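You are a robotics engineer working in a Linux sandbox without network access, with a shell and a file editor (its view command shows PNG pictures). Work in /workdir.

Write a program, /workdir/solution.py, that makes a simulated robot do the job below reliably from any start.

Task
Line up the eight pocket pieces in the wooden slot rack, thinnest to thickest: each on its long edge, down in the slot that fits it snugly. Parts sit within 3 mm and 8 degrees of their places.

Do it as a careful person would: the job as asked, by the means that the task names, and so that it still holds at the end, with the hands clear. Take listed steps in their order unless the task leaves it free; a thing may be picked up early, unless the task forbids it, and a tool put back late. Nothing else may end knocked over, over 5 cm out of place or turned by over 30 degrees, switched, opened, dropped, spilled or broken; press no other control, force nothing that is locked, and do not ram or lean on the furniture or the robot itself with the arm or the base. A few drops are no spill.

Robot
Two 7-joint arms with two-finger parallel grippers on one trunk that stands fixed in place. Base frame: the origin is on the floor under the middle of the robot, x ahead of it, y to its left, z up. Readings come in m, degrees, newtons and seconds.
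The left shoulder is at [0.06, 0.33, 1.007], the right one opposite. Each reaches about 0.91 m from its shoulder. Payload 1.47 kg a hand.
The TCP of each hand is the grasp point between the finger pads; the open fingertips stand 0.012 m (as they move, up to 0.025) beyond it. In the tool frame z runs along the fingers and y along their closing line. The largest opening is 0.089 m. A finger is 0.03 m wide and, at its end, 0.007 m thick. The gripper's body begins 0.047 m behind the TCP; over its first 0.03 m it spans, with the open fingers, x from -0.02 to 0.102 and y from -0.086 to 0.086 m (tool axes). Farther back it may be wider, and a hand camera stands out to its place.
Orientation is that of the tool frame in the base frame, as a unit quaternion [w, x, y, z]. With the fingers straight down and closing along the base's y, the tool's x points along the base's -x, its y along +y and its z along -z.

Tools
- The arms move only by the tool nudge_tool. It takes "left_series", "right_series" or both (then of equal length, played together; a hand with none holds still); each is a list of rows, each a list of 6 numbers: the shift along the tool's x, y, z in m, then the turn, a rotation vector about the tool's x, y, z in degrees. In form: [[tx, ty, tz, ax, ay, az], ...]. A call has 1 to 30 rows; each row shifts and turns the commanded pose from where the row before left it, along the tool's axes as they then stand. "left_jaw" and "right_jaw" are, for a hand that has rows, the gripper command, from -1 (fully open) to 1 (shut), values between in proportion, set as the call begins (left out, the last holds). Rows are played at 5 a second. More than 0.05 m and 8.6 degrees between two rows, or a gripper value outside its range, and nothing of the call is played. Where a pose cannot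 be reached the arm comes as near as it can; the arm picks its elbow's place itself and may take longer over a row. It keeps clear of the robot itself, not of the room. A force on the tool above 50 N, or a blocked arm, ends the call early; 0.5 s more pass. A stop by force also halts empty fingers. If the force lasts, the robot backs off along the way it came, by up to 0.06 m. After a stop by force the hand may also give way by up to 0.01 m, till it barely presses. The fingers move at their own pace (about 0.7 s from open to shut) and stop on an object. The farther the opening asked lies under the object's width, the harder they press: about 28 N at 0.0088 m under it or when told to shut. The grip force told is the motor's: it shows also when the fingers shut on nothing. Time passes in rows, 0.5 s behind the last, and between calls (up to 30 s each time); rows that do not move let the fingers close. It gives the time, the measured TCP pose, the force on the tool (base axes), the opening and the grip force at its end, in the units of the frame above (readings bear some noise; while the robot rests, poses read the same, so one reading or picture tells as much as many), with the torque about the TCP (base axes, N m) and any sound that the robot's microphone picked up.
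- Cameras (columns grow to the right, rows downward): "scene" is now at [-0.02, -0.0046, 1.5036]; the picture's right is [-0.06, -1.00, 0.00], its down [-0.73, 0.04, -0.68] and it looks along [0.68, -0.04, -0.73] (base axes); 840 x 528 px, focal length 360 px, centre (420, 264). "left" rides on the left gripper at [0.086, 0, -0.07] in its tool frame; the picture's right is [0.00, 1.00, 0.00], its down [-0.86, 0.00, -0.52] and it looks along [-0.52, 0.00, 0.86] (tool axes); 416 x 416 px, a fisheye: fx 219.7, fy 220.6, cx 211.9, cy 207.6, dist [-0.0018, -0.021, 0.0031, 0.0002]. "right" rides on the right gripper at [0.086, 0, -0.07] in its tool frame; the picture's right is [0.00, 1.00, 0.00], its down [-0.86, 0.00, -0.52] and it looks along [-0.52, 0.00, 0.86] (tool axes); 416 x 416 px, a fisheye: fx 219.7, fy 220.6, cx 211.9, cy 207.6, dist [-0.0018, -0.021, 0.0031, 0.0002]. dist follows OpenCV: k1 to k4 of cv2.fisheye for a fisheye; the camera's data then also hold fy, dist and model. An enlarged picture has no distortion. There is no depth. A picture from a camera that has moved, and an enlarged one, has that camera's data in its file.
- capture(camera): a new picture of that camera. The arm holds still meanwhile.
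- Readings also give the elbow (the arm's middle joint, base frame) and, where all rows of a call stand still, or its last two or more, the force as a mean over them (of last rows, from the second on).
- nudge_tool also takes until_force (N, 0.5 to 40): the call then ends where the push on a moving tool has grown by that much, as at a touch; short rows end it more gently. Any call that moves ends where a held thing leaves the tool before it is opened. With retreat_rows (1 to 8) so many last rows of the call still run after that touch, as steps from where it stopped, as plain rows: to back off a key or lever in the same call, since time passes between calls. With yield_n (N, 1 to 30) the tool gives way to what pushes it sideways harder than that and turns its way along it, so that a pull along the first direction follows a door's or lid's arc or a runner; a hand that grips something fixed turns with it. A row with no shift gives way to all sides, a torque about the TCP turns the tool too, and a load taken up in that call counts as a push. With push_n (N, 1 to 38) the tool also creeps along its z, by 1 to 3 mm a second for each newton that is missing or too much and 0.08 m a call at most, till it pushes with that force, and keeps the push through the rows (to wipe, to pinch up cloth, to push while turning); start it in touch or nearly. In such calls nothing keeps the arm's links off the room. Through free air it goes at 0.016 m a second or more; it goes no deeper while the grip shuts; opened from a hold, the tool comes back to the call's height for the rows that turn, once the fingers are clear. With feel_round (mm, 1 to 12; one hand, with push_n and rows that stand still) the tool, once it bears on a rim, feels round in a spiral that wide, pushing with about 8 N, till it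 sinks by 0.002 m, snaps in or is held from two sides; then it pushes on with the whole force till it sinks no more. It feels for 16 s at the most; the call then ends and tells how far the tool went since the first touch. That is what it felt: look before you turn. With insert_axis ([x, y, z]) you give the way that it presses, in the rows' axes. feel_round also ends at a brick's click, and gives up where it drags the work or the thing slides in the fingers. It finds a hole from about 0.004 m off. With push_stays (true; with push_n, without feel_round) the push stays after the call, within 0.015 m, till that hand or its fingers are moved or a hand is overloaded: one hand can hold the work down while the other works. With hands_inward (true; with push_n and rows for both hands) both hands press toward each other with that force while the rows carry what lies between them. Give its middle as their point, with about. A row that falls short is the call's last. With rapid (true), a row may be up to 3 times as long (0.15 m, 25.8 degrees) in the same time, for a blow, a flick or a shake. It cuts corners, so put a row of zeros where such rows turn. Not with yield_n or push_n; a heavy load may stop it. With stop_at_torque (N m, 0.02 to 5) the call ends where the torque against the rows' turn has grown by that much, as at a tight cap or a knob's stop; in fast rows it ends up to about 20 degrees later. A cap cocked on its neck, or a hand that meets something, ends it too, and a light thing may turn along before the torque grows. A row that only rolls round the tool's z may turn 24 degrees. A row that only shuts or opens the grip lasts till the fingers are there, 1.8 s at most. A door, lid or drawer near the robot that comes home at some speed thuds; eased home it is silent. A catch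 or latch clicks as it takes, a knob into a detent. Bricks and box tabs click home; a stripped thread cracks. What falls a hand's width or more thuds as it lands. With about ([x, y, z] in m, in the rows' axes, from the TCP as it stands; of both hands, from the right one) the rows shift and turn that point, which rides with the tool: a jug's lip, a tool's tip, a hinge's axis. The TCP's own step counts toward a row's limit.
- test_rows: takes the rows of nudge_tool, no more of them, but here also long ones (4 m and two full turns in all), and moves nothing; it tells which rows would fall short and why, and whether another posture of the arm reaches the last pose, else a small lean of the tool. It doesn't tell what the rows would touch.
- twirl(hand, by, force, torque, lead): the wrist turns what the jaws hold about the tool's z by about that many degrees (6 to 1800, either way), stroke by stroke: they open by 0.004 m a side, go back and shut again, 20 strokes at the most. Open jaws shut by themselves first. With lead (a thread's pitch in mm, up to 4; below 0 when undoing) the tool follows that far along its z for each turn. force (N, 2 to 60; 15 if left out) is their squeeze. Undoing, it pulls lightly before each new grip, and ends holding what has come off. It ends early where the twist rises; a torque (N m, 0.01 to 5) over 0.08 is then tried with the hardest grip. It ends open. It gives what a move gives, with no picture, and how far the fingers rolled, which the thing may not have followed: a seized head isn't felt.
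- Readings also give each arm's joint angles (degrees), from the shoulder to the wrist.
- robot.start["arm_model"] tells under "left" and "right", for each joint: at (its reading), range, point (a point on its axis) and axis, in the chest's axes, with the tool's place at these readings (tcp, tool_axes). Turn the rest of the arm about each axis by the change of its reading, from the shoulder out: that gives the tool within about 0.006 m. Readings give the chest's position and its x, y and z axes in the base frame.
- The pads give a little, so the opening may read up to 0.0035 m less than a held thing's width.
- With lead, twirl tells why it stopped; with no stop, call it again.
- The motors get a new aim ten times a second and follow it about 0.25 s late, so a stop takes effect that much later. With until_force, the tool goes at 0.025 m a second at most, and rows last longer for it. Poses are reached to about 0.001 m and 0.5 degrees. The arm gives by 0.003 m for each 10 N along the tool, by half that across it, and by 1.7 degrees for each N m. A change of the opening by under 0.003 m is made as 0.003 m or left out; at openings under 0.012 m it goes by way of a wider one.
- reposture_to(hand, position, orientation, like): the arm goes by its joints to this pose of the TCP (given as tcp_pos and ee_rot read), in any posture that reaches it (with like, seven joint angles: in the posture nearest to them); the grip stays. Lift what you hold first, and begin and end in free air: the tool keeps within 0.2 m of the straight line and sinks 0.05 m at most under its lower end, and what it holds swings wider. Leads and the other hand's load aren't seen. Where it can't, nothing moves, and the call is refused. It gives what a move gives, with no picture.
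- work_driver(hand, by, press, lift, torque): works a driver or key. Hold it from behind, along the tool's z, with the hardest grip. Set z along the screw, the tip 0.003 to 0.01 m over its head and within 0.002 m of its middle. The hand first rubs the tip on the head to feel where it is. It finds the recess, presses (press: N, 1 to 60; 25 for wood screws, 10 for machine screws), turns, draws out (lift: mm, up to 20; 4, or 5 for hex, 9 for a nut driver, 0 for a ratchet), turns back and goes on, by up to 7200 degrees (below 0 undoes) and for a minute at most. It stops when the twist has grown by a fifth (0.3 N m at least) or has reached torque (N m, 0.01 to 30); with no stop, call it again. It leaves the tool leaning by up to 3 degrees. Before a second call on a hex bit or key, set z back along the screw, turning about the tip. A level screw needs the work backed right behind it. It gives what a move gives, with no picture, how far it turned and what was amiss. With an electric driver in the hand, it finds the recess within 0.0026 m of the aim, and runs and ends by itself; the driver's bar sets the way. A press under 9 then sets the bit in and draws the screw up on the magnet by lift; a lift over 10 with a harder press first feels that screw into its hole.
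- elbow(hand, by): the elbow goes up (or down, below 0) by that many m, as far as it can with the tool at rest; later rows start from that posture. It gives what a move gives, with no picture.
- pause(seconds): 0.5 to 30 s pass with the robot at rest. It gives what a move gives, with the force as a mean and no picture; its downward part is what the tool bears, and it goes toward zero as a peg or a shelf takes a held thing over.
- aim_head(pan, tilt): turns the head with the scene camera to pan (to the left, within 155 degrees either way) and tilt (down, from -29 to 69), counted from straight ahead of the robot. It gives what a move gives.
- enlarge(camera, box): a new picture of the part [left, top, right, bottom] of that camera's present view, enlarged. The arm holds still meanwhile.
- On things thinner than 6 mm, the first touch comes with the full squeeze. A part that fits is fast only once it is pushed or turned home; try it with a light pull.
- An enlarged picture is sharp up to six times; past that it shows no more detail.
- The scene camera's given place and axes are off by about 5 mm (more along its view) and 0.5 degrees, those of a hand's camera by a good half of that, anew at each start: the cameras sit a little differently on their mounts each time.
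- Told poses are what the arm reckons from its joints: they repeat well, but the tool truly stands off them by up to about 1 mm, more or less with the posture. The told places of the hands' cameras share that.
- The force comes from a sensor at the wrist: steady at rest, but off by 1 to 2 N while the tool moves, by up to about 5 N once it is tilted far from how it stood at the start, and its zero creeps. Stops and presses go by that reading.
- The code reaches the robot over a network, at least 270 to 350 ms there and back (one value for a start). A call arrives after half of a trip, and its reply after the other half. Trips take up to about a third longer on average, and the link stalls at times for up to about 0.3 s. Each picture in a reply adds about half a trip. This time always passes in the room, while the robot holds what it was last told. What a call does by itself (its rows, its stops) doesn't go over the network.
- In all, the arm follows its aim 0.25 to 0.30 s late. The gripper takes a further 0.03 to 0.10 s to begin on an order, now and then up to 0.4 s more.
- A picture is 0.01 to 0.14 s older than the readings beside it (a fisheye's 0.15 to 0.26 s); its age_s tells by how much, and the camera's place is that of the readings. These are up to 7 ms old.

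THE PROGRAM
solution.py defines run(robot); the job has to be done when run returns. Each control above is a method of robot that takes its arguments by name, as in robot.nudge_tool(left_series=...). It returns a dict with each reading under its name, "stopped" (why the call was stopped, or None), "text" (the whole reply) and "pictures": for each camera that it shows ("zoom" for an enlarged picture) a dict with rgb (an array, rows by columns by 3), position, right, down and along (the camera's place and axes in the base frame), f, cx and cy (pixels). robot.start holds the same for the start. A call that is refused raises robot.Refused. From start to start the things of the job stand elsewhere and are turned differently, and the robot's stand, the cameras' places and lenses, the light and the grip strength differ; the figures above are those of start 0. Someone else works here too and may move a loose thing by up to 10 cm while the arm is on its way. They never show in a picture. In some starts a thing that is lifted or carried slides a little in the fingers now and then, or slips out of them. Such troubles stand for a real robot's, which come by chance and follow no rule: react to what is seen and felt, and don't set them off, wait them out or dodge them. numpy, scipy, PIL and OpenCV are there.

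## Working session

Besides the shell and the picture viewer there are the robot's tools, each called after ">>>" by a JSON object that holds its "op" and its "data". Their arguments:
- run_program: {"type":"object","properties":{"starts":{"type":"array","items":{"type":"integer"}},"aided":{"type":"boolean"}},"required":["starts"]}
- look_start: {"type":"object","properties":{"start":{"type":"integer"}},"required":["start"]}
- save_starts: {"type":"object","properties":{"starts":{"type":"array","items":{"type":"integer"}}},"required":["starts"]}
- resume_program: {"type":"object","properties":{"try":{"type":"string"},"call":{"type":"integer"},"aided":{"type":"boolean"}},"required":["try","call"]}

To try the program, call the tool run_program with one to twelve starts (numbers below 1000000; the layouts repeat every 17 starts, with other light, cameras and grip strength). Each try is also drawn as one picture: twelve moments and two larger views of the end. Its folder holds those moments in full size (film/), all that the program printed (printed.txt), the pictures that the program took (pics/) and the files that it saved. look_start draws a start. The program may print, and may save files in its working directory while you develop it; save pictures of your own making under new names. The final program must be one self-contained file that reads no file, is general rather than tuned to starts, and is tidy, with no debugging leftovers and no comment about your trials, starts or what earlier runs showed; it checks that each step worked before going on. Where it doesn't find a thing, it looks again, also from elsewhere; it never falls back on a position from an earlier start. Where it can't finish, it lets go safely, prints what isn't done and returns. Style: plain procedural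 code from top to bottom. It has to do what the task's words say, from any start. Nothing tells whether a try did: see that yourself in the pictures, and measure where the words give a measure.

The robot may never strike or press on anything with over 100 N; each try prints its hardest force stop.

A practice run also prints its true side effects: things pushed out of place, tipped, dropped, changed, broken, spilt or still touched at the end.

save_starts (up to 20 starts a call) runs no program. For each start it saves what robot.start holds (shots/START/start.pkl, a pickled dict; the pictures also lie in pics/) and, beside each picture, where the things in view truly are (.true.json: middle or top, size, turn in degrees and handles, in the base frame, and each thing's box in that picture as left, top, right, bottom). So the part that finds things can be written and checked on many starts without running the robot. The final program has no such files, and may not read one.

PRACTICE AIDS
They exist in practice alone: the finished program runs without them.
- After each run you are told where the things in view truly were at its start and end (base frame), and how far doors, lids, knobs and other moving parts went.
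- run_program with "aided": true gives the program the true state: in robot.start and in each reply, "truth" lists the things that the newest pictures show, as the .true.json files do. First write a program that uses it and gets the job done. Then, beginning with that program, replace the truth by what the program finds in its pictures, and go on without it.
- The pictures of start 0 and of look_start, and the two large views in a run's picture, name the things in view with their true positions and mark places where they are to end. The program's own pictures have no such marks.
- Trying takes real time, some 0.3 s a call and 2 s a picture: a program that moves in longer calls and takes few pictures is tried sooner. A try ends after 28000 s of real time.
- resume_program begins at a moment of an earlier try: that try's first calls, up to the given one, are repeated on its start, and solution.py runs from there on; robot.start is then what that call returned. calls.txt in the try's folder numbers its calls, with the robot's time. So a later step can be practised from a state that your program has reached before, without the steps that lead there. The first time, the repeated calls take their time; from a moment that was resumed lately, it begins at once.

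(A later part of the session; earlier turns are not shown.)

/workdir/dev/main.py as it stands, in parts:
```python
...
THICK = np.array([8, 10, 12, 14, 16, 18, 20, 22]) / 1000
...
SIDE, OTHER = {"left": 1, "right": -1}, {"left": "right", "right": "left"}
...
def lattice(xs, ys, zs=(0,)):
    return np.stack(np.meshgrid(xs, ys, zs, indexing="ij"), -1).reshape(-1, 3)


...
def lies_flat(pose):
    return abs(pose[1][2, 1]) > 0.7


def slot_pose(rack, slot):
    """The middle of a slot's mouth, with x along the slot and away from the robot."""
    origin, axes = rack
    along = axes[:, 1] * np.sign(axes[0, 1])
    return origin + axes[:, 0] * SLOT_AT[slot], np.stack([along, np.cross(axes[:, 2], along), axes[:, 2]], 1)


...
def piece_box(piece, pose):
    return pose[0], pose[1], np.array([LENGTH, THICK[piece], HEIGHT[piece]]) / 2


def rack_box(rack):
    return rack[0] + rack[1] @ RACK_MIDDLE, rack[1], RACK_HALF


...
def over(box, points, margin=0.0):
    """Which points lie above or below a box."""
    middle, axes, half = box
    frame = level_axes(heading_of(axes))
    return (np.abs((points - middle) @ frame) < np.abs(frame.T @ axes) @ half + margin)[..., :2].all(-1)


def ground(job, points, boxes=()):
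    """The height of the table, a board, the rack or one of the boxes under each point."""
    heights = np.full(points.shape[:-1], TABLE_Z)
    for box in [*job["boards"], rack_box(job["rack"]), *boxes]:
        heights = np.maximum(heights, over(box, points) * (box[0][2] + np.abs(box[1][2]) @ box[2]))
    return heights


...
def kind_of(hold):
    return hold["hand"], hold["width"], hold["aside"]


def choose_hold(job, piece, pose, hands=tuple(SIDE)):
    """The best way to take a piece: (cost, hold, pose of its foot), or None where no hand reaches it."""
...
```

```bash
cd /workdir; sed -n 760,1200p dev/main.py; cat dev/mk.sh; cat dev/tail.py; cat dev/inject.py; cat dev/b.sh
```

```text
def can_hand_over(hold):
    return hold["flat"] and hold["width"] == LENGTH and not hold["aside"] and not hold["lean"]


def kind_of(hold):
    return hold["hand"], hold["width"], hold["aside"]


def choose_hold(job, piece, pose, hands=tuple(SIDE)):
    """The best way to take a piece: (cost, hold, pose of its foot), or None where no hand reaches it."""
    flat = lies_flat(pose)
    tall, broad = (THICK[piece], HEIGHT[piece]) if flat else (HEIGHT[piece], THICK[piece])
    boxes, best = other_pieces(job, piece), (np.inf,)
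    for aside, spare, quarter, hand, lean in product((0, -0.011, 0.011), (0.016, 0.008), range(4), hands, LEANS):
        heading, by_ends = (heading_of(pose[1]) + 90 * quarter + 180) % 360 - 180, quarter % 2 == 1
        foot = pose[0] - UP * tall / 2, level_axes(heading)
        hold = dict(hand=hand, lean=lean, width=LENGTH if by_ends else broad, low=flat or by_ends, flat=flat,
                    aside=aside, spare=spare)
        cost = lean / 100 + abs(heading) / 200 - SIDE[hand] * pose[0][1] + 0.3 * (aside != 0) + 0.3 * (spare < 0.016)
        cost += 2 * (not (can_insert(job, piece, hold) or can_hand_over(hold)))
        cost += 1.2 * job["failed"][piece].count(kind_of(hold))
        if cost < best[0] and abs(heading) < 100 and reaches(hold, foot):
            points = finger_points(hold, foot)
            blocked = (points[:, 2] + 0.003 < ground(job, points, boxes)).sum()
            best = min(best, (cost + 3 * min(blocked, 1) + blocked / 4, hold, foot), key=lambda choice: choice[0])
    return best if best[0] < np.inf else None


def next_piece(job, last_hand):
    """Pieces astray on the rack come first and lying ones last; a hand keeps working while it can."""
    ranks = []
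    for piece, pose in job["loose"].items():
        choice = choose_hold(job, piece, pose)
        if choice:
            hand = choice[1]["hand"]
            astray = over(rack_box(job["rack"]), pose[0], 0.01)
            slot_side = SIDE[hand] * slot_pose(job["rack"], piece)[0][1]
            ranks.append((job["tries"][piece] // 3, not astray, lies_flat(pose), hand != last_hand, slot_side, piece, hand))
    return min(ranks)[-2:] if ranks else (None, None)


def free_spot(job, piece, hold):
    """A pose on the boards or the table between them to set a held piece down for its next hold, or None."""
    corners = np.concatenate([middle + lattice([-1, 1], [-1, 1]) * half @ axes.T
                              for middle, axes, half in [*job["boards"], rack_box(job["rack"])]])
    hull = cv2.convexHull(corners[:, :2].astype(np.float32))
    spots = np.array([spot for spot in WORK_MIDDLE + lattice(np.arange(-0.2, 0.2, 0.01), np.arange(-0.5, 0.5, 0.01))
                      if cv2.pointPolygonTest(hull, spot[:2].tolist(), True) > 0.035])
    boxes, outline, options = other_pieces(job, piece), lattice(np.linspace(-1, 1, 7), np.linspace(-1, 1, 7)), []
    floors, room = ground(job, spots, boxes), np.array([0.050 if hold["low"] else 0.034, 0.032, 0])
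    for heading in range(-60, 61, 30):
        axes = level_axes((heading + 90 * (hold["width"] == LENGTH) + 90) % 180 - 90)
        uneven = sum(weight * (ground(job, spots[:, None] + outline * half @ axes.T, boxes) != floors[:, None]).any(1)
                     for weight, half in ((8, [0.034, 0.02, 0]), (2, room), (1, room + 0.01)))
        for spot, floor, cost in zip(spots, floors, uneven):
            if floor < RACK_Z - 0.01 and cost < 8:
                cost += np.linalg.norm(spot - job["aim"][hold["hand"]][0]) + abs(heading) / 300
                options.append((cost, (np.r_[spot[:2], floor], level_axes(heading)), axes))
    later = [face_hold(hand, piece, lean) for hand in SIDE for lean in LEANS]
    later = [then for then in later if (then["lean"] == 0 if hold["flat"] else can_insert(job, piece, then))]
    best = np.inf, None
    for cost, foot, axes in sorted(options, key=lambda option: option[0])[::3]:
        if cost < best[0] and reaches(hold, foot):
            stretches = [stretch(then["hand"], hold_pose(then, (foot[0], axes))) for then in later]
            cost += 25 * max(0, min(stretches, default=0) - 0.54)
            best = min(best, (cost, foot), key=lambda option: option[0])
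    note("  spot", best[0], best[1] and best[1][0] * 1000, best[1] and heading_of(best[1][1]))
    return best[1]


# ---------------------------------------------------------------- handling a piece

def surroundings(place):
    return place + lattice([-0.06, 0.06], [-0.06, 0.06])


def locate(job, hand, piece):
    """Measure a loose piece from two sides and end above it; gives the hold and its foot, or None."""
    place = job["loose"][piece][0]
    axes = level_axes(np.degrees(np.arctan2(place[1] - 0.33 * SIDE[hand], place[0] - 0.06)))
    foot = place + axes @ [0, 0.045 * SIDE[hand], 0.075], axes
    hold = face_hold(hand, piece, 20)
    look = hold_pose(hold if reaches(hold, foot) else face_hold(hand, piece, 40), foot)
    views = []
    for _ in range(4):
        travel(job, hand, look, OPENING)
        views = views[-1:] + [hand_look(job, hand, surroundings(place))]
        if np.linalg.norm(place - seat_pose(job["rack"], piece)[0]) < 0.03 and is_seated(views[-1], job["rack"], piece):
            job["seated"].append(piece)
            del job["loose"][piece]
            return None
        pose = measure_piece(job, views, piece, place)
        if pose is None:
            job["not_at"][piece].append(place)
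            return None
        steady = len(views) > 1 and np.linalg.norm(pose[0] - place) < 0.012
        job["loose"][piece], place = pose, pose[0]
        choice = choose_hold(job, piece, pose, [hand])
        if choice is None or steady:
            note("  hold", piece, choice and ("%.2f" % choice[0], choice[1], "%.0f" % heading_of(choice[2][1])))
            return choice and choice[1:]
        look = raised(hold_pose(*choice[1:]), CARRY_Z - min(choice[2][0][2], BOARD_Z))
    return None


def pick(job, piece, hold, foot):
    """Take the piece and lift it to the carrying height. Tells whether it is held."""
    hand, gap, goal = hold["hand"], hold["width"] + hold["spare"], hold_pose(hold, foot)
    above = raised(goal, max(0.04, CARRY_Z - foot[0][2]))
    if not move(job, hand, [above], gap=gap) and not travel(job, hand, above):
        return False
    down = move(job, hand, [raised(goal, -0.012 if hold["low"] else 0)], step=0.005, until_force=5)
    short = tool_pose(job, hand)[0][2] - goal[0][2]
    if hold["low"] and not down and short < (THICK if hold["flat"] else HEIGHT)[piece] / 2:
        down = lift(job, hand, 0.001 + tip_length(hold["width"]) - tip_length(gap))
    if down:
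        grip(job, hand, 0)
    note("  pick", piece, down, "%.1f" % (short * 1000), job["now"][hand + "_finger_gap"], job["now"][hand + "_contact_force"])
    if down and not holding(job, hold):
        job["not_at"][piece].append(foot[0])
        if loaded(job, hand):
            job["misread"][piece].append(hold["flat"])
        grip(job, hand, gap)
    move(job, hand, [(np.r_[job["aim"][hand][0][:2], above[0][2]], above[1])], step=0.02)
    return loaded(job, hand) and holding(job, hold)


def carry(job, hold, foot):
    """Take the held piece to the carrying height above a pose. Tells whether it got there, still held."""
    pose = hold_pose(hold, (np.r_[foot[0][:2], CARRY_Z], foot[1]))
    return travel(job, hold["hand"], pose, step=0.03) and holding(job, hold)


def hand_over(job, piece, hold):
    """Pass a lying piece, held by its ends, to the other hand, which takes it by its faces. Gives the hold then."""
    giver, taker = hold["hand"], OTHER[hold["hand"]]
    middle = np.array([min(job["rack"][0][0], 0.66), 0, 0.875])
    given = level_axes(90 * SIDE[giver]) @ turn([0, 45, 0])
    taken = turn([45 * SIDE[giver], 0, 0])
    new_hold = face_hold(taker, piece, 0)
    foot = middle - taken[:, 2] * HEIGHT[piece] / 2
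    give, take = hold_pose(hold, (middle - given[:, 2] * THICK[piece] / 2, given)), hold_pose(new_hold, (foot, taken))
    ready = take[0] - 0.05 * take[1][:, 2], take[1]
    if not (travel(job, giver, give, step=0.03) and travel(job, taker, ready, THICK[piece] + 0.02)):
        return hold
    if holding(job, hold) and move(job, taker, [take], step=0.005, until_force=6):
        grip(job, taker, 0)
    note("  pass", job["now"][giver + "_finger_gap"], job["now"][taker + "_finger_gap"], job["now"][taker + "_contact_force"], job["now"]["stopped"])
    if not holding(job, new_hold):
        if loaded(job, taker):
            job["misread"][piece].append(True)
        grip(job, taker, THICK[piece] + 0.02)
        move(job, taker, [ready], step=0.02)
        return hold
    grip(job, giver, OPENING)
    move(job, giver, [(give[0] - 0.06 * give[1][:, 2], give[1])], step=0.02)
    return new_hold


def held_boxes(job, piece, hold, foot):
    """The boxes of the fingers and of the piece between them."""
    place, axes = tool_pose(job, hold["hand"])
    return [(place - 0.03 * axes[:, 2], axes, np.array([0.018, THICK[piece] / 2 + 0.012, 0.055])),
            piece_box(piece, (np.r_[foot[0][:2], CARRY_Z + HEIGHT[piece] / 2], foot[1]))]


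def aim_at_slot(job, piece, hold):
    """Measure the slot from just above it, following the rack if it has been moved. Tells whether it is known."""
    hand = hold["hand"]
    for _ in range(4):
        mouth, axes = slot_pose(job["rack"], piece)
        foot = mouth - (0.025 + 0.00035 * hold["lean"]) * axes[:, 0], axes
        if not (can_insert(job, piece, hold) and carry(job, hold, foot)):
            return False
        view = hand_look(job, hand, mouth + lattice([-0.06, 0.05], [-0.055, 0.055]) @ axes.T)
        rack, share = fit_rack(view, job["rack"], other_pieces(job, piece) + held_boxes(job, piece, hold, foot), [1, 1, 20])
        if share > 0.6:
            job["rack"] = rack
            return True
        lift(job, hand, 0.05)
        measure_rack(job, hand, held_boxes(job, piece, hold, foot)[:1])
    return False


def insert(job, piece, hold):
    """Lower the held piece to the bottom of its slot. Tells whether it went in."""
    hand, (mouth, axes) = hold["hand"], slot_pose(job["rack"], piece)
    entry, bottom = (hold_pose(hold, (mouth + depth * axes[:, 2], axes)) for depth in (0.008, -SLOT_DEPTH))
    move(job, hand, [raised(entry, 0.024), entry], step=0.015)
    for _ in range(3):
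        place, tool = tool_pose(job, hand)
        off = axes.T @ (place - entry[0] + 0.03 * (tool[:, 2] - entry[1][:, 2]))
        note("  mouth", off * 1000, turn_between(entry[1], tool))
        if abs(off[1]) < 0.0004 and np.linalg.norm(turn_between(entry[1], tool)) < 0.6:
            break
        job["aim"][hand] = place, tool
        move(job, hand, [entry])

    def short():
        return tool_pose(job, hand)[0][2] - bottom[0][2]

    def on_rim():
        return holding(job, hold) and 0.007 < short() < SLOT_DEPTH + 0.010

    if holding(job, hold):
        move(job, hand, [raised(bottom, -0.010)], step=0.003, until_force=6)
    note("  down", axes.T @ (tool_pose(job, hand)[0] - bottom[0]) * 1000, job["now"][hand + "_contact_force"])
    if on_rim():
        move(job, hand, [raised(bottom, -0.010)], step=0.003, until_force=10)
        note("  down", axes.T @ (tool_pose(job, hand)[0] - bottom[0]) * 1000, job["now"][hand + "_contact_force"])
    if on_rim():
        job["now"] = job["robot"].nudge_tool(**{hand + "_series": [[0] * 6]}, push_n=10, feel_round=4,
                                             insert_axis=(-bottom[1].T @ axes[:, 2]).tolist())
        job["aim"][hand] = tool_pose(job, hand)
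        note("  FEEL", axes.T @ (tool_pose(job, hand)[0] - bottom[0]) * 1000, job["now"]["stopped"])
        if not job["now"]["stopped"]:
            move(job, hand, [raised(job["aim"][hand], -0.006)], step=0.002, until_force=2)
            note("  down", axes.T @ (tool_pose(job, hand)[0] - bottom[0]) * 1000, job["now"][hand + "_contact_force"])
    return holding(job, hold) and -0.007 < short() < 0.0085


def let_go(job, hand):
    grip(job, hand, job["now"][hand + "_finger_gap"] + 0.012)
    lift(job, hand, 0.06)


def release(job, hand):
    """If the hand holds anything, lower it till it rests and let go of it."""
    if loaded(job, hand):
        place, axes = job["aim"][hand]
        move(job, hand, [(np.r_[place[:2], TABLE_Z], axes)], step=0.004, until_force=4)
        note("  set down", tool_pose(job, hand)[0] * 1000, job["now"][hand + "_contact_force"])
        let_go(job, hand)


def set_down(job, piece, hold, foot):
    """Put the held piece down at a free spot, or else where it came from."""
    foot = free_spot(job, piece, hold) or foot
    if carry(job, hold, foot):
        roll = [90 * hold["flat"], 0, 0]
        axes = foot[1] @ level_axes(90 * (hold["width"] == LENGTH)) @ turn(roll)
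        job["loose"][piece] = raised((foot[0], axes), (THICK if hold["flat"] else HEIGHT)[piece] / 2)
    release(job, hold["hand"])


def place_piece(job, hand, piece):
    """Bring a loose piece into its slot, or else a step nearer to that. Tells whether it is seated."""
    found = locate(job, hand, piece)
    if found is None:
        return piece in job["seated"]
    hold, foot = found
    astray = over(rack_box(job["rack"]), foot[0], 0.01)
    if not pick(job, piece, hold, foot):
        job["failed"][piece].append(kind_of(hold))
        return False
    job["failed"][piece], job["not_at"][piece] = [], []
    del job["loose"][piece]
    if can_hand_over(hold) and not astray:
        hold = hand_over(job, piece, hold)
        hand = hold["hand"]
        park(job, OTHER[hand])
    for _ in range(2):
        if not aim_at_slot(job, piece, hold):
            break
        if insert(job, piece, hold):
            let_go(job, hand)
            if is_seated(hand_look(job, hand, surroundings(seat_pose(job["rack"], piece)[0])), job["rack"], piece):
                job["seated"].append(piece)
            return piece in job["seated"]
        lift(job, hand, 0.02)
    if loaded(job, hand):
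        set_down(job, piece, hold, foot)
    return False


# ---------------------------------------------------------------- the job

def place_pieces(job, hand):
    """Seat the surveyed pieces one after another, till all are in or one goes amiss."""
    for side in (OTHER[hand], hand):
        if not job["offset"][side].any():
            calibrate_over_table(job, side)
    if not (job["rack_measured"] or look_at_rack(job, hand)):
        return
    piece, hand = next_piece(job, hand)
    while piece is not None:
        note("PIECE", piece, hand, "t=%.0f" % job["now"]["clock"])
        park(job, OTHER[hand])
        job["tries"][piece] += 1
        if not place_piece(job, hand, piece):
            return
        piece, hand = next_piece(job, hand)


def run(robot):
    job = dict(robot=robot, now=robot.start, boards=[], rack=None, rack_measured=False, seated=[], loose={},
               tries=[0 for _ in PIECES], failed=[[] for _ in PIECES], not_at=[[] for _ in PIECES],
               misread=[[] for _ in PIECES],
               offset={hand: np.zeros(6) for hand in SIDE}, scene_shift=np.zeros(3),
               lens={hand: as_view(robot.start["pictures"][hand]) for hand in SIDE})
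    job["aim"] = {hand: tool_pose(job, hand) for hand in SIDE}
    robot.aim_head(pan=0, tilt=48)
    job["lens"]["scene"] = as_view(robot.capture(camera="scene")["pictures"]["scene"])

    # Each round begins with a survey. After rounds that gained nothing, it is made from elsewhere.
    most, idle = 0, 0
    while idle < 12:
        try:
            if survey(job, from_above=idle in (3, 6, 9)):
                if len(job["seated"]) == len(PIECES):
                    break
                place_pieces(job, "right" if idle % 2 else "left")
        except robot.Refused as reason:
            print("A move was refused:", reason)
        for hand in SIDE:
            release(job, hand)
        if len(job["seated"]) == most == len(PIECES):
            break
        idle = 0 if len(job["seated"]) > most else idle + 1
        most = max(most, len(job["seated"]))

    for hand in SIDE:
        park(job, hand)
    missing = [name for piece, name in enumerate(NAMES) if piece not in job["seated"]]
    print("Not in its slot: " + ", ".join(missing) if missing else "All eight pieces stand in their slots.")
#!/bin/sh
cd /workdir && cat dev/main.py dev/tail.py $1 > solution.py && python -m py_compile solution.py

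import pickle as _pk
np.set_printoptions(precision=2, suppress=True, linewidth=250)
_LOG, _TXT = [], open("notes.txt", "w")
def note(*a):
    print(f"[{len(_LOG)}]", *a, file=_TXT, flush=True)
class _Proxy:
    def __init__(s, r): s.r, s.start, s.Refused = r, r.start, r.Refused
    def __getattr__(s, n):
        f = getattr(s.r, n)
        def call(**k):
            out = f(**k)
            _LOG.append(dict(call=n, args=k, out={a: b for a, b in out.items() if a not in ("pictures", "arm_model")}, pics=list(out.get("pictures", {}))))
            extra = [l for l in out["text"].split("\n") if not l.startswith(("left_", "right_", "chest", "head", "clock", "taken", "stopped in row")) and "allow a turn" not in l and "f, cx" not in l]
            if extra and n != "test_rows": note("   TEXT", n, extra)
            return out
        return call
_run = run
def run(robot):
    try: _run(_Proxy(robot))
    finally: _pk.dump(_LOG, open("log.pkl", "wb"))

_aim_at_slot, _done, _rng = aim_at_slot, set(), None
def aim_at_slot(job, piece, hold):
    global _rng, DROP
    if _rng is None:
        _rng = np.random.default_rng(int(job["robot"].start["pictures"]["scene"]["rgb"].sum()) % 100000)
        DROP = _rng.choice(8, 4, replace=False)
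    if piece in DROP and piece not in _done:
        _done.add(piece)
        hand = hold["hand"]; place, axes = job["aim"][hand]
        goal = hold_pose(hold, (np.r_[slot_pose(job["rack"], piece)[0][:2], CARRY_Z], slot_pose(job["rack"], piece)[1]))
        f = _rng.uniform(0.0, 1.0)
        if can_insert(job, piece, hold):
            move(job, hand, [(place + f * (goal[0] - place), axes @ turn([_rng.choice([-6, 6]), 0, 0]))])
        grip(job, hand, 0.05)
        note("INJECTED DROP", piece, f)
        return False
    return _aim_at_slot(job, piece, hold)
#!/bin/sh
python /workdir/dev/brief.py "$@" | grep -v "^\[[0-9]*\][0-9] [a-z]* t=[0-9]*$" | sed 's/\]\([0-9]\) \([lr]\)[a-z]* t=[0-9]* m([^)]*) m([^)]*) h([^)]*) p([^)]*) DROP/]\1 DROP/' | grep -v "^\[[0-9]*\][0-9] DROP S[0-9]$"
```

```bash
cd /workdir; cp dev/main.py dev/main_v4.py; python - <<'E'
import re
p='dev/main.py'; s=open(p).read()
s=s.replace('''        cost += 1.2 * job["failed"][piece].count(kind_of(hold))
''','''        cost += sum(unpromising(hold, failed) for failed in job["failed"][piece])
''')
s=s.replace('''def kind_of(hold):
    return hold["hand"], hold["width"], hold["aside"]
''','''def unpromising(hold, failed):
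    """How much a hold that failed speaks against another."""
    same = [hold[key] == failed[key] for key in ("width", "hand", "aside")]
    return 1.1 * same[0] + 0.6 * all(same)
''')
s=s.replace('''job["failed"][piece].append(kind_of(hold))''','''job["failed"][piece].append(hold)''')
s=s.replace('''    """Pieces astray on the rack come first and lying ones last; a hand keeps working while it can."""
    ranks = []
    for piece, pose in job["loose"].items():
        choice = choose_hold(job, piece, pose)
        if choice:
            hand = choice[1]["hand"]
            astray = over(rack_box(job["rack"]), pose[0], 0.01)
            slot_side = SIDE[hand] * slot_pose(job["rack"], piece)[0][1]
            ranks.append((job["tries"][piece] // 3, not astray, lies_flat(pose), hand != last_hand, slot_side, piece, hand))
''','''    """Pieces astray on the rack come first and lying ones last; a hand keeps working while it can."""
    astray = [piece for piece, pose in job["loose"].items() if on_rack(job, pose[0])]
    ranks = []
    for piece, pose in job["loose"].items():
        choice, (mouth, axes) = choose_hold(job, piece, pose), slot_pose(job["rack"], piece)
        slot = mouth + lattice([-0.025, 0, 0.025], [-THICK[piece] / 2, THICK[piece] / 2]) @ axes.T
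        covered = any(over(piece_box(other, job["loose"][other]), slot, 0.005).any() for other in astray if other != piece)
        if choice:
            hand = choice[1]["hand"]
            ranks.append((job["tries"][piece] // 3 + 2 * covered, piece not in astray, lies_flat(pose),
                          hand != last_hand, SIDE[hand] * mouth[1], piece, hand))
''')
s=s.replace('''    astray = over(rack_box(job["rack"]), foot[0], 0.01)
    if not pick''','''    astray = on_rack(job, foot[0])
    if not pick''')
s=s.replace('''def ground(job, points, boxes=()):''','''def on_rack(job, place):
    return over(rack_box(job["rack"]), place, 0.01)


def ground(job, points, boxes=()):''')
open(p,'w').write(s)
E
dev/b.sh runs/017_start15 runs/017_start5 runs/017_start4 | cut -c1-330
```

```text
== runs/017_start15Traceback (most recent call last):
  File "/workdir/dev/brief.py", line 6, in <module>
    for l in open(f'/workdir/runs/{run}/notes.txt'):
             ~~~~^^^^^^^^^^^^^^^^^^^^^^^^^^^^^^^^^^
FileNotFoundError: [Errno 2] No such file or directory: '/workdir/runs/runs/017_start15/notes.txt'
```

```bash
cd /workdir; dev/b.sh 017_start15 017_start5 017_start4 | cut -c1-300 | head -150
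```

```text
== 017_start15
S1 shift [ 8.47 -2.74 -0. ]
[64]0 right t=136 m(0.89,0.54 639,-326,781 u9) m(0.82,0.77 631,-328,781 u8) h(1.71 l0 w8 8) p(T -1.2 8.1) spot 0.2 [ 650. -110. 760.] 0.0 NA right [ 3.3 -1.1 3.2] S1
[81]1 DROP ABOVE1
[103]4 right t=227 m(0.92,0.00 750,-4,795 u4) S1
[110]0 left t=250 m(0.78,0.63 653,-109,773 u0) m(0.82,0.73 655,-109,773 u0) h(0.31 l20 w8 0) p(T -0.9 8.1) d[-0.31 -0.15 9.93] d[-0.53 -0.43 9.63] F[-2.78 0.44 -0.17]
[175]2 right t=395 m(0.99,0.86 753,-157,766 f7) m(1.00,0.90 752,-158,766 f8) h(5.78 l40 w27 8) p(F 16.3 42.9) S4
[187]4 left t=415 m(0.57,0.21 666,367,784 u17) S4
[194]2 right t=435 NA right [ 1.2 -3.08 -2.81] m(0.99,0.86 752,-157,766 f8) m(1.00,0.87 752,-157,766 f8) h(6.08 l40 w27 8 aside) p(F 16.1 42.9) S4
[207]3 left t=471 m(0.90,0.01 676,357,775 f62) m(0.80,0.14 675,363,783 u62) h(0.14 l20 w14 62) p(F 15.5 30.0) ABOVE4
[226]3 left t=517 m(0.87,0.08 677,357,775 f65) m(0.82,0.11 675,364,783 u63) h(1.35 l20 w14 63) p(F 15.7 30.3) S4
[239]1 left t=549 m(1.00,0.97 744,355,773 f4) m(1.00,0.94 744,355,773 f4) h(1.76 l10 w30 4) p(T -0.8 30.0) spot 0.6 [630. -80. 760.] 0.0 S4
[257]1 right t=596 m(0.93,0.76 631,-79,765 f-0) m(0.96,0.90 631,-80,765 f-1) h(0.37 l0 w58 89) p(T -2.7 58.1) pass 0.0581 0.01 [0.2, spot 0.1 [640. 20. 760.] 0.0 ABOVE4
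[290]4 left t=681 m(0.67,-0.00 759,65,807 u4) S4
[298]4 left t=702 m(0.80,-0.00 750,0,807 u4) S4
[321]4 left t=762 m(0.57,0.24 664,359,776 f16) m(0.59,0.26 664,359,776 f16) h(2.22 l20 w33 16 aside) p(T 6.9 31.4) NA left [ 0.06 0.1 -14.1 ]LEFT S5
[335]3 left t=782 m(0.98,0.24 708,335,775 f151) m(0.97,0.18 708,336,775 f149) h(1.82 l0 w30 -31) p(T -0.7 30.0) spot 0.5 [690. 310. 768.] 29.9 S5
[353]2 right t=823 m(0.99,0.86 752,-157,766 f8) m(1.00,0.90 752,-158,766 f8) h(6.08 l40 w27 8 aside) p(F 16.1 42.5) S5
[365]3 left t=855 m(0.88,0.11 690,310,775 f30) m(0.97,0.52 690,311,775 f30) h(-0.01 l0 w58 -60) p(T -2.8 58.1) NA right [0.2 1.14 4.46] pass 0.0581 0.0141 [0. spot 0.1 [640. -20. 760.] 0.0 NA right [2.8 1.4 3.9] ABOVE5
[415]2 right t=979 m(0.99,0.87 752,-157,766 f8) m(1.00,0.89 752,-158,766 f8) h(6.98 l40 w27 8) p(F 16.0 43.3) S6
[429]2 right t=1008 m(0.99,0.86 752,-157,766 f8) m(1.00,0.87 752,-157,766 f8) h(7.28 l40 w27 8 aside) p(F 16.1 43.7) S6
[441]2 right t=1041 m(0.99,0.86 752,-156,766 f8) m(1.00,0.90 752,-158,766 f8) h(7.28 l40 w27 8 aside) p(F 16.2 43.3) S6
[453]4 left t=1071 m(1.00,0.73 665,380,776 f36) m(1.00,0.78 664,380,776 f35) h(-0.10 l0 w58 -55) p(T -2.7 58.1) pass 0.0581 0.0159 [0. spot 0.1 [640. -10. 760.] 0.0 ABOVE6
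[502]2 right t=1190 m(1.00,0.86 752,-157,766 f8) m(1.00,0.89 752,-158,766 f8) h(8.18 l40 w27 8) p(F 16.1 42.9) S7
[516]2 right t=1220 m(0.99,0.86 752,-157,766 f8) m(1.00,0.88 752,-158,766 f8) h(8.48 l40 w27 8 aside) p(F 16.1 43.3) S7
[528]2 right t=1252 m(0.99,0.86 752,-156,766 f8) m(1.00,0.90 753,-157,766 f8) h(8.48 l40 w27 8 aside) p(F 16.0 43.3) S7
[540]2 right t=1284 m(0.99,0.87 752,-157,766 f8) m(1.00,0.89 752,-157,766 f8) h(9.38 l40 w27 8) p(F 16.0 42.9) ABOVE7
[559]2 right t=1333 m(0.99,0.87 752,-157,766 f8) m(0.98,0.87 753,-158,766 f8) h(9.68 l40 w27 8 aside) p(F 15.9 43.3) S7
[571]2 right t=1364 m(1.00,0.86 752,-157,766 f8) m(0.99,0.90 752,-157,766 f8) h(9.68 l40 w27 8 aside) p(F 16.1 42.9) S7
[583]2 right t=1396 m(0.99,0.86 752,-157,766 f8) NA right [ 2.19 -3.33 1.35] m(1.00,0.89 752,-157,766 f8) h(10.58 l40 w27 8) p(F 16.1 42.5) ABOVE7
[603]2 right t=1446 m(0.99,0.86 752,-157,766 f8) m(1.00,0.88 752,-157,766 f8) h(10.88 l40 w27 8 aside) p(F 16.3 43.3) S7
[615]2 right t=1477 m(0.99,0.86 752,-157,766 f8) m(1.00,0.90 752,-158,766 f8) h(10.88 l40 w27 8 aside) p(F 16.1 43.3) S7
[627]2 right t=1509 m(1.00,0.86 752,-157,766 f8) m(1.00,0.89 752,-158,766 f8) h(11.78 l40 w27 8) p(F 16.2 42.9) ABOVE7
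[646]2 right t=1556 m(0.99,0.86 752,-157,766 f8) m(0.97,0.87 752,-157,766 f8) h(12.08 l40 w27 8 aside) p(F 16.1 43.3) S7
[658]2 right t=1585 m(0.99,0.86 752,-157,766 f8) m(1.00,0.90 752,-158,766 f8) h(12.08 l40 w27 8 aside) p(F 16.3 42.9) S7
[670]2 right t=1617 m(0.99,0.86 752,-157,766 f8) m(1.00,0.89 752,-157,766 f8) h(12.98 l40 w27 8) p(F 16.1 43.7)
== 017_start5
S1 shift [-20.06 -2.84 0. ]
[34]0 right t=76 m(0.85,0.55 639,-289,781 u8) m(0.93,0.70 640,-288,781 u8) h(1.75 l0 w8 8) p(T -0.3 8.0) spot 2.8 [ 650. -260. 768.] 0.0 S1
[51]7 left t=121 m(1.00,0.43 759,238,771 f152) m(1.00,0.72 759,238,771 f151) h(2.41 l20 w27 -29 aside) p(T -0.5 26.9) spot 0.1 [640. 240. 760.] 0.0 ABOVE1
[91]3 right t=222 m(0.71,0.21 651,-263,783 u0) m(0.54,0.09 650,-263,783 u1) S1
[100]7 left t=238 m(0.99,0.57 639,241,771 f-0) m(1.00,0.69 640,241,771 f-0) h(0.21 l0 w58 90) p(T -2.7 58.0) pass 0.058 0.0221 [0.1 spot 0.2 [ 710. -190. 768.] 0.0 S1
[126]0 right t=308 m(0.85,0.54 651,-260,781 u0) m(0.99,0.75 651,-260,781 u0) h(1.74 l0 w8 0) p(T -0.5 8.0) spot 2.8 [ 650. -260. 768.] 0.0 S1
[143]4 DROP ABOVE1
[165]4 left t=404 m(0.93,0.62 709,36,801 f15) m(0.94,0.64 709,36,801 f15) h(2.24 l20 w33 15) p(T -0.9 32.8) spot 0.2 [640. 240. 760.] 0.0 S1
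[199]0 right t=490 m(0.85,0.54 650,-260,781 u0) m(0.98,0.75 650,-260,781 u-0) h(1.74 l0 w8 -0) p(T -0.7 8.0) spot 2.7 [ 640. -260. 768.] -29.9 ABOVE1
[257]5 right t=627 NA left [-0.6 -3.4 2.2] m(0.94,0.45 730,-289,782 u172) m(0.96,0.69 730,-288,782 u171) h(-0.04 l20 w18 -9) p(T -0.8 18.1) DROP S3
[274]5 right t=662 m(0.94,0.60 708,-20,803 f176) m(0.98,0.61 708,-20,803 f176) h(2.20 l20 w29 -4) p(T -0.3 29.2) spot 0.2 [ 650. -260. 768.] 0.0 S3
[292]6 right t=706 m(1.00,0.30 639,-199,785 u3) m(0.81,0.43 639,-199,785 u3) h(-0.08 l10 w20 3) p(T -0.4 19.9) d[ 1.34 -0.09 15.12] d[ 1. 0.27 15.12] F[-3.91 -0.82 14.51]T/O d[-3.63 -0.59 15.01] d[-0.04 -0.12 15.1 ] d[-0.05 -0.02 15. ] F[-2.89 -1.81 14.68]T/O d[-2.89 -1.81 14.88] spot 0.2 [ 730. -25
[341]5 right t=849 m(0.92,0.46 643,-269,782 u8) m(0.95,0.89 642,-269,777 f8) h(0.14 l0 w58 -82) p(T 2.2 58.0) pass 0.058 0.0181 [1.2 spot 0.2 [710. 240. 760.] 0.0 S4
[367]4 left t=908 m(0.98,0.64 639,240,768 f-0) m(0.96,0.43 639,239,768 f0) h(1.76 l0 w33 0) p(T -1.0 32.8) spot 0.2 [680. 330. 768.] 0.0 S4
[385]7 right t=954 m(0.92,0.38 711,-190,782 u0) m(0.98,0.46 711,-190,782 u-0) h(-0.09 l10 w22 -0) p(T -0.5 22.1) NA right [-0.47 -0.49 -0.08]LEFT S4
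[413]7 right t=1027 NA left [-2.3 -1.5 3.3] m(0.92,0.36 712,-191,782 u0) m(0.89,0.46 712,-190,782 u-1) h(1.11 l10 w22 -1) p(T 0.5 22.1) d[-0.41 -0.29 2.52]
[431]0 right t=1063 m(1.00,0.92 633,-274,772 f149) m(0.99,0.65 634,-273,772 f149) h(0.02 l0 w58 59) p(T -3.0 58.0) pass 0.058 0.008 [0.4, spot 0.2 [670. 240. 760.] 0.0 S6
[472]4 left t=1158 m(1.00,0.58 681,330,776 f-0) m(0.97,0.74 681,329,776 f-1) h(0.12 l0 w58 89) p(T -2.8 58.0) pass 0.058 0.016 [0.6, spot 0.2 [ 660. -190. 768.] 0.0 S5
[502]4 right t=1241 m(0.98,0.39 660,-189,784 u-0) m(1.00,0.50 660,-189,784 u-0) h(0.01 l20 w16 -0) p(T -0.8 16.0) d[0.16 0.06 4.58] S8
== 017_start4
S1 shift [-4.49 -5.39 -0. ]
[110]1 left t=235 m(0.98,0.90 678,193,795 f164) m(1.00,0.88 678,192,795 f164) h(0.18 l0 w58 74) p(T -2.7 58.0) spot 0.1 [570. 190. 760.] 0.0 S3
[128]0 right t=282 m(0.97,0.53 592,-176,781 u9) m(1.00,0.61 591,-175,781 u9) h(0.57 l40 w8 9 tight) p(F 7.9 15.7) S3
[140]0 right t=319 m(0.99,0.53 591,-176,781 u9) m(1.00,0.63 591,-175,781 u9) h(1.77 l40 w8 9 tight) p(F 8.2 16.0) ABOVE3
[206]1 left t=468 m(0.98,0.73 571,191,765 f90) m(0.98,0.41 570,191,765 f90) h(-0.19 l0 w58 -0) p(T -2.7 58.0) pass 0.058 0.0101 [1.2 spot 0.1 [560. -20. 760.] 0.0 S5
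[232]6 right t=538 m(0.86,0.86 585,-134,770 f150) m(0.61,0.58 589,-132,777 u144) h(0.45 l40 w20 -36) p(F 4.1 35.6) S5
[244]6 right t=576 m(0.76,0.80 586,-133,770 f147) m(0.64,0.57 589,-133,777 u144) h(1.65 l40 w20 -36) p(F 4.0 36.4) ABOVE5
[263]6 left t=631 m(0.76,0.70 588,-133,777 u143) m(0.78,0.52 586,-137,777 u148) h(0.70 l40 w20 -32) p(F 6.2 36.1) S5
[293]0 right t=709 m(0.99,0.78 594,-192,772 f8) m(0.98,0.57 593,-192,772 f8) h(0.22 l0 w58 -82) p(T -2.6 58.0) pass 0.058 0.0081 [-0. d[ 0.3 -0.46 -0.88]
[319]6 right t=767 m(0.69,0.58 581,-137,770 f149) m(0.77,0.67 584,-137,770 f150) h(4.92 l0 w58 60) p(T 4.8 60.8) pass 0.0591 0.0204 [-0 spot 0.1 [560. 10. 760.] 0.0 S7
[347]6 right t=835 m(0.92,0.53 561,10,777 u-1) m(0.91,0.42 561,10,777 u-0) h(0.01 l0 w20 -0) p(T 0.2 19.9) d[1.1 0.38 0.13] S8
```

```bash
cd /workdir; dev/mk.sh && echo ok; cat dev/brief.py
```

```text
ok
ASIDE="'aside': 0,"; TIGHT='0.008}'; E_=''; A_=' aside'; T_=' tight'
import sys,re
# one line per attempt; attempts that went smoothly are only named
for run in sys.argv[1:]:
    print('==',run); blocks=[[]]
    for l in open(f'/workdir/runs/{run}/notes.txt'):
        l=re.sub(r'\s+',' ',l.strip())
        if ' PIECE ' in l: blocks.append([])
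        blocks[-1].append(l)
    for b in blocks:
        out=[]; odd=False
        for l in b:
            n,l=l.split(' ',1)
            if l.startswith('PIECE'): out.append(n+l[6:])
            elif l.startswith('measure'):
                m=re.match(r'measure \d (\d) (\S+) (\S+) (\S+) \[(.*)\] (\w+) (\S+)',l); p=[round(float(v)) for v in m[5].split()]
                out.append(f'm({m[2]},{m[3]} {p[0]},{p[1]},{p[2]} {m[6][0]}{m[7]})'); odd|=m[6]=='flat' or float(m[2])<0.75
            elif l.startswith('hold'):
                m=re.match(r"hold \d \('(\S+)', .*'lean': (\d+), 'width': (?:np.float64\()?([\d.]+).*'(\S+)'\)",l)
                out.append(f'h({m[1]} l{m[2]} w{float(m[3])*1000:.0f} {m[4]}{E_ if ASIDE in l else A_}{T_ if TIGHT in l else E_})' if m else 'hNone'); odd|=not m
            elif l.startswith('pick'):
                w=l.split(); out.append(f'p({w[2][0]} {w[3]} {float(w[4])*1000:.1f})'); odd|=w[2]!='True'
            elif l.startswith('pass'): out.append(l[:22]); odd=True
            elif l.startswith('spot'): out.append(re.sub(r'(\.\d)\d+',r'\1',l)); odd=True
            elif l.startswith('down'): out.append('d'+l[5:].split(']')[0]+']')
            elif l.startswith('FEEL'): out.append('F'+l[5:].split(']')[0]+']'+('T/O' if l.endswith('None') else '')); odd=True
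            elif l.startswith('NOT ARRIVED'): out.append('NA'+l[11:].split(']')[0]+']'+('LEFT' if 'left the tool' in l else 'FORCE' if 'force' in l or 'blocked' in l else '')); odd=True
            elif l.startswith('INJECTED'): out.append('DROP'); odd=True
            elif l.startswith('REFUSED'): out.append(l[:80]); odd=True
            elif l.startswith('TEXT') and 'heard' in l: out.append('thud'); odd=True
            elif l.startswith('fit_rack') and float(l.split()[1])<0.65: out.append('rack'+l.split()[1]); odd=True
            elif l.startswith('SURVEY'):
                out.append(('ABOVE' if 'True' in l[:12] else 'S')+str(l.split('seated ')[1].split(']')[0].count(',')+1)); odd=True
            elif l.startswith('shift'): out.append(l.split(']')[0]+']')
        print(' '.join(out) if odd else out[0] if out else '')
```

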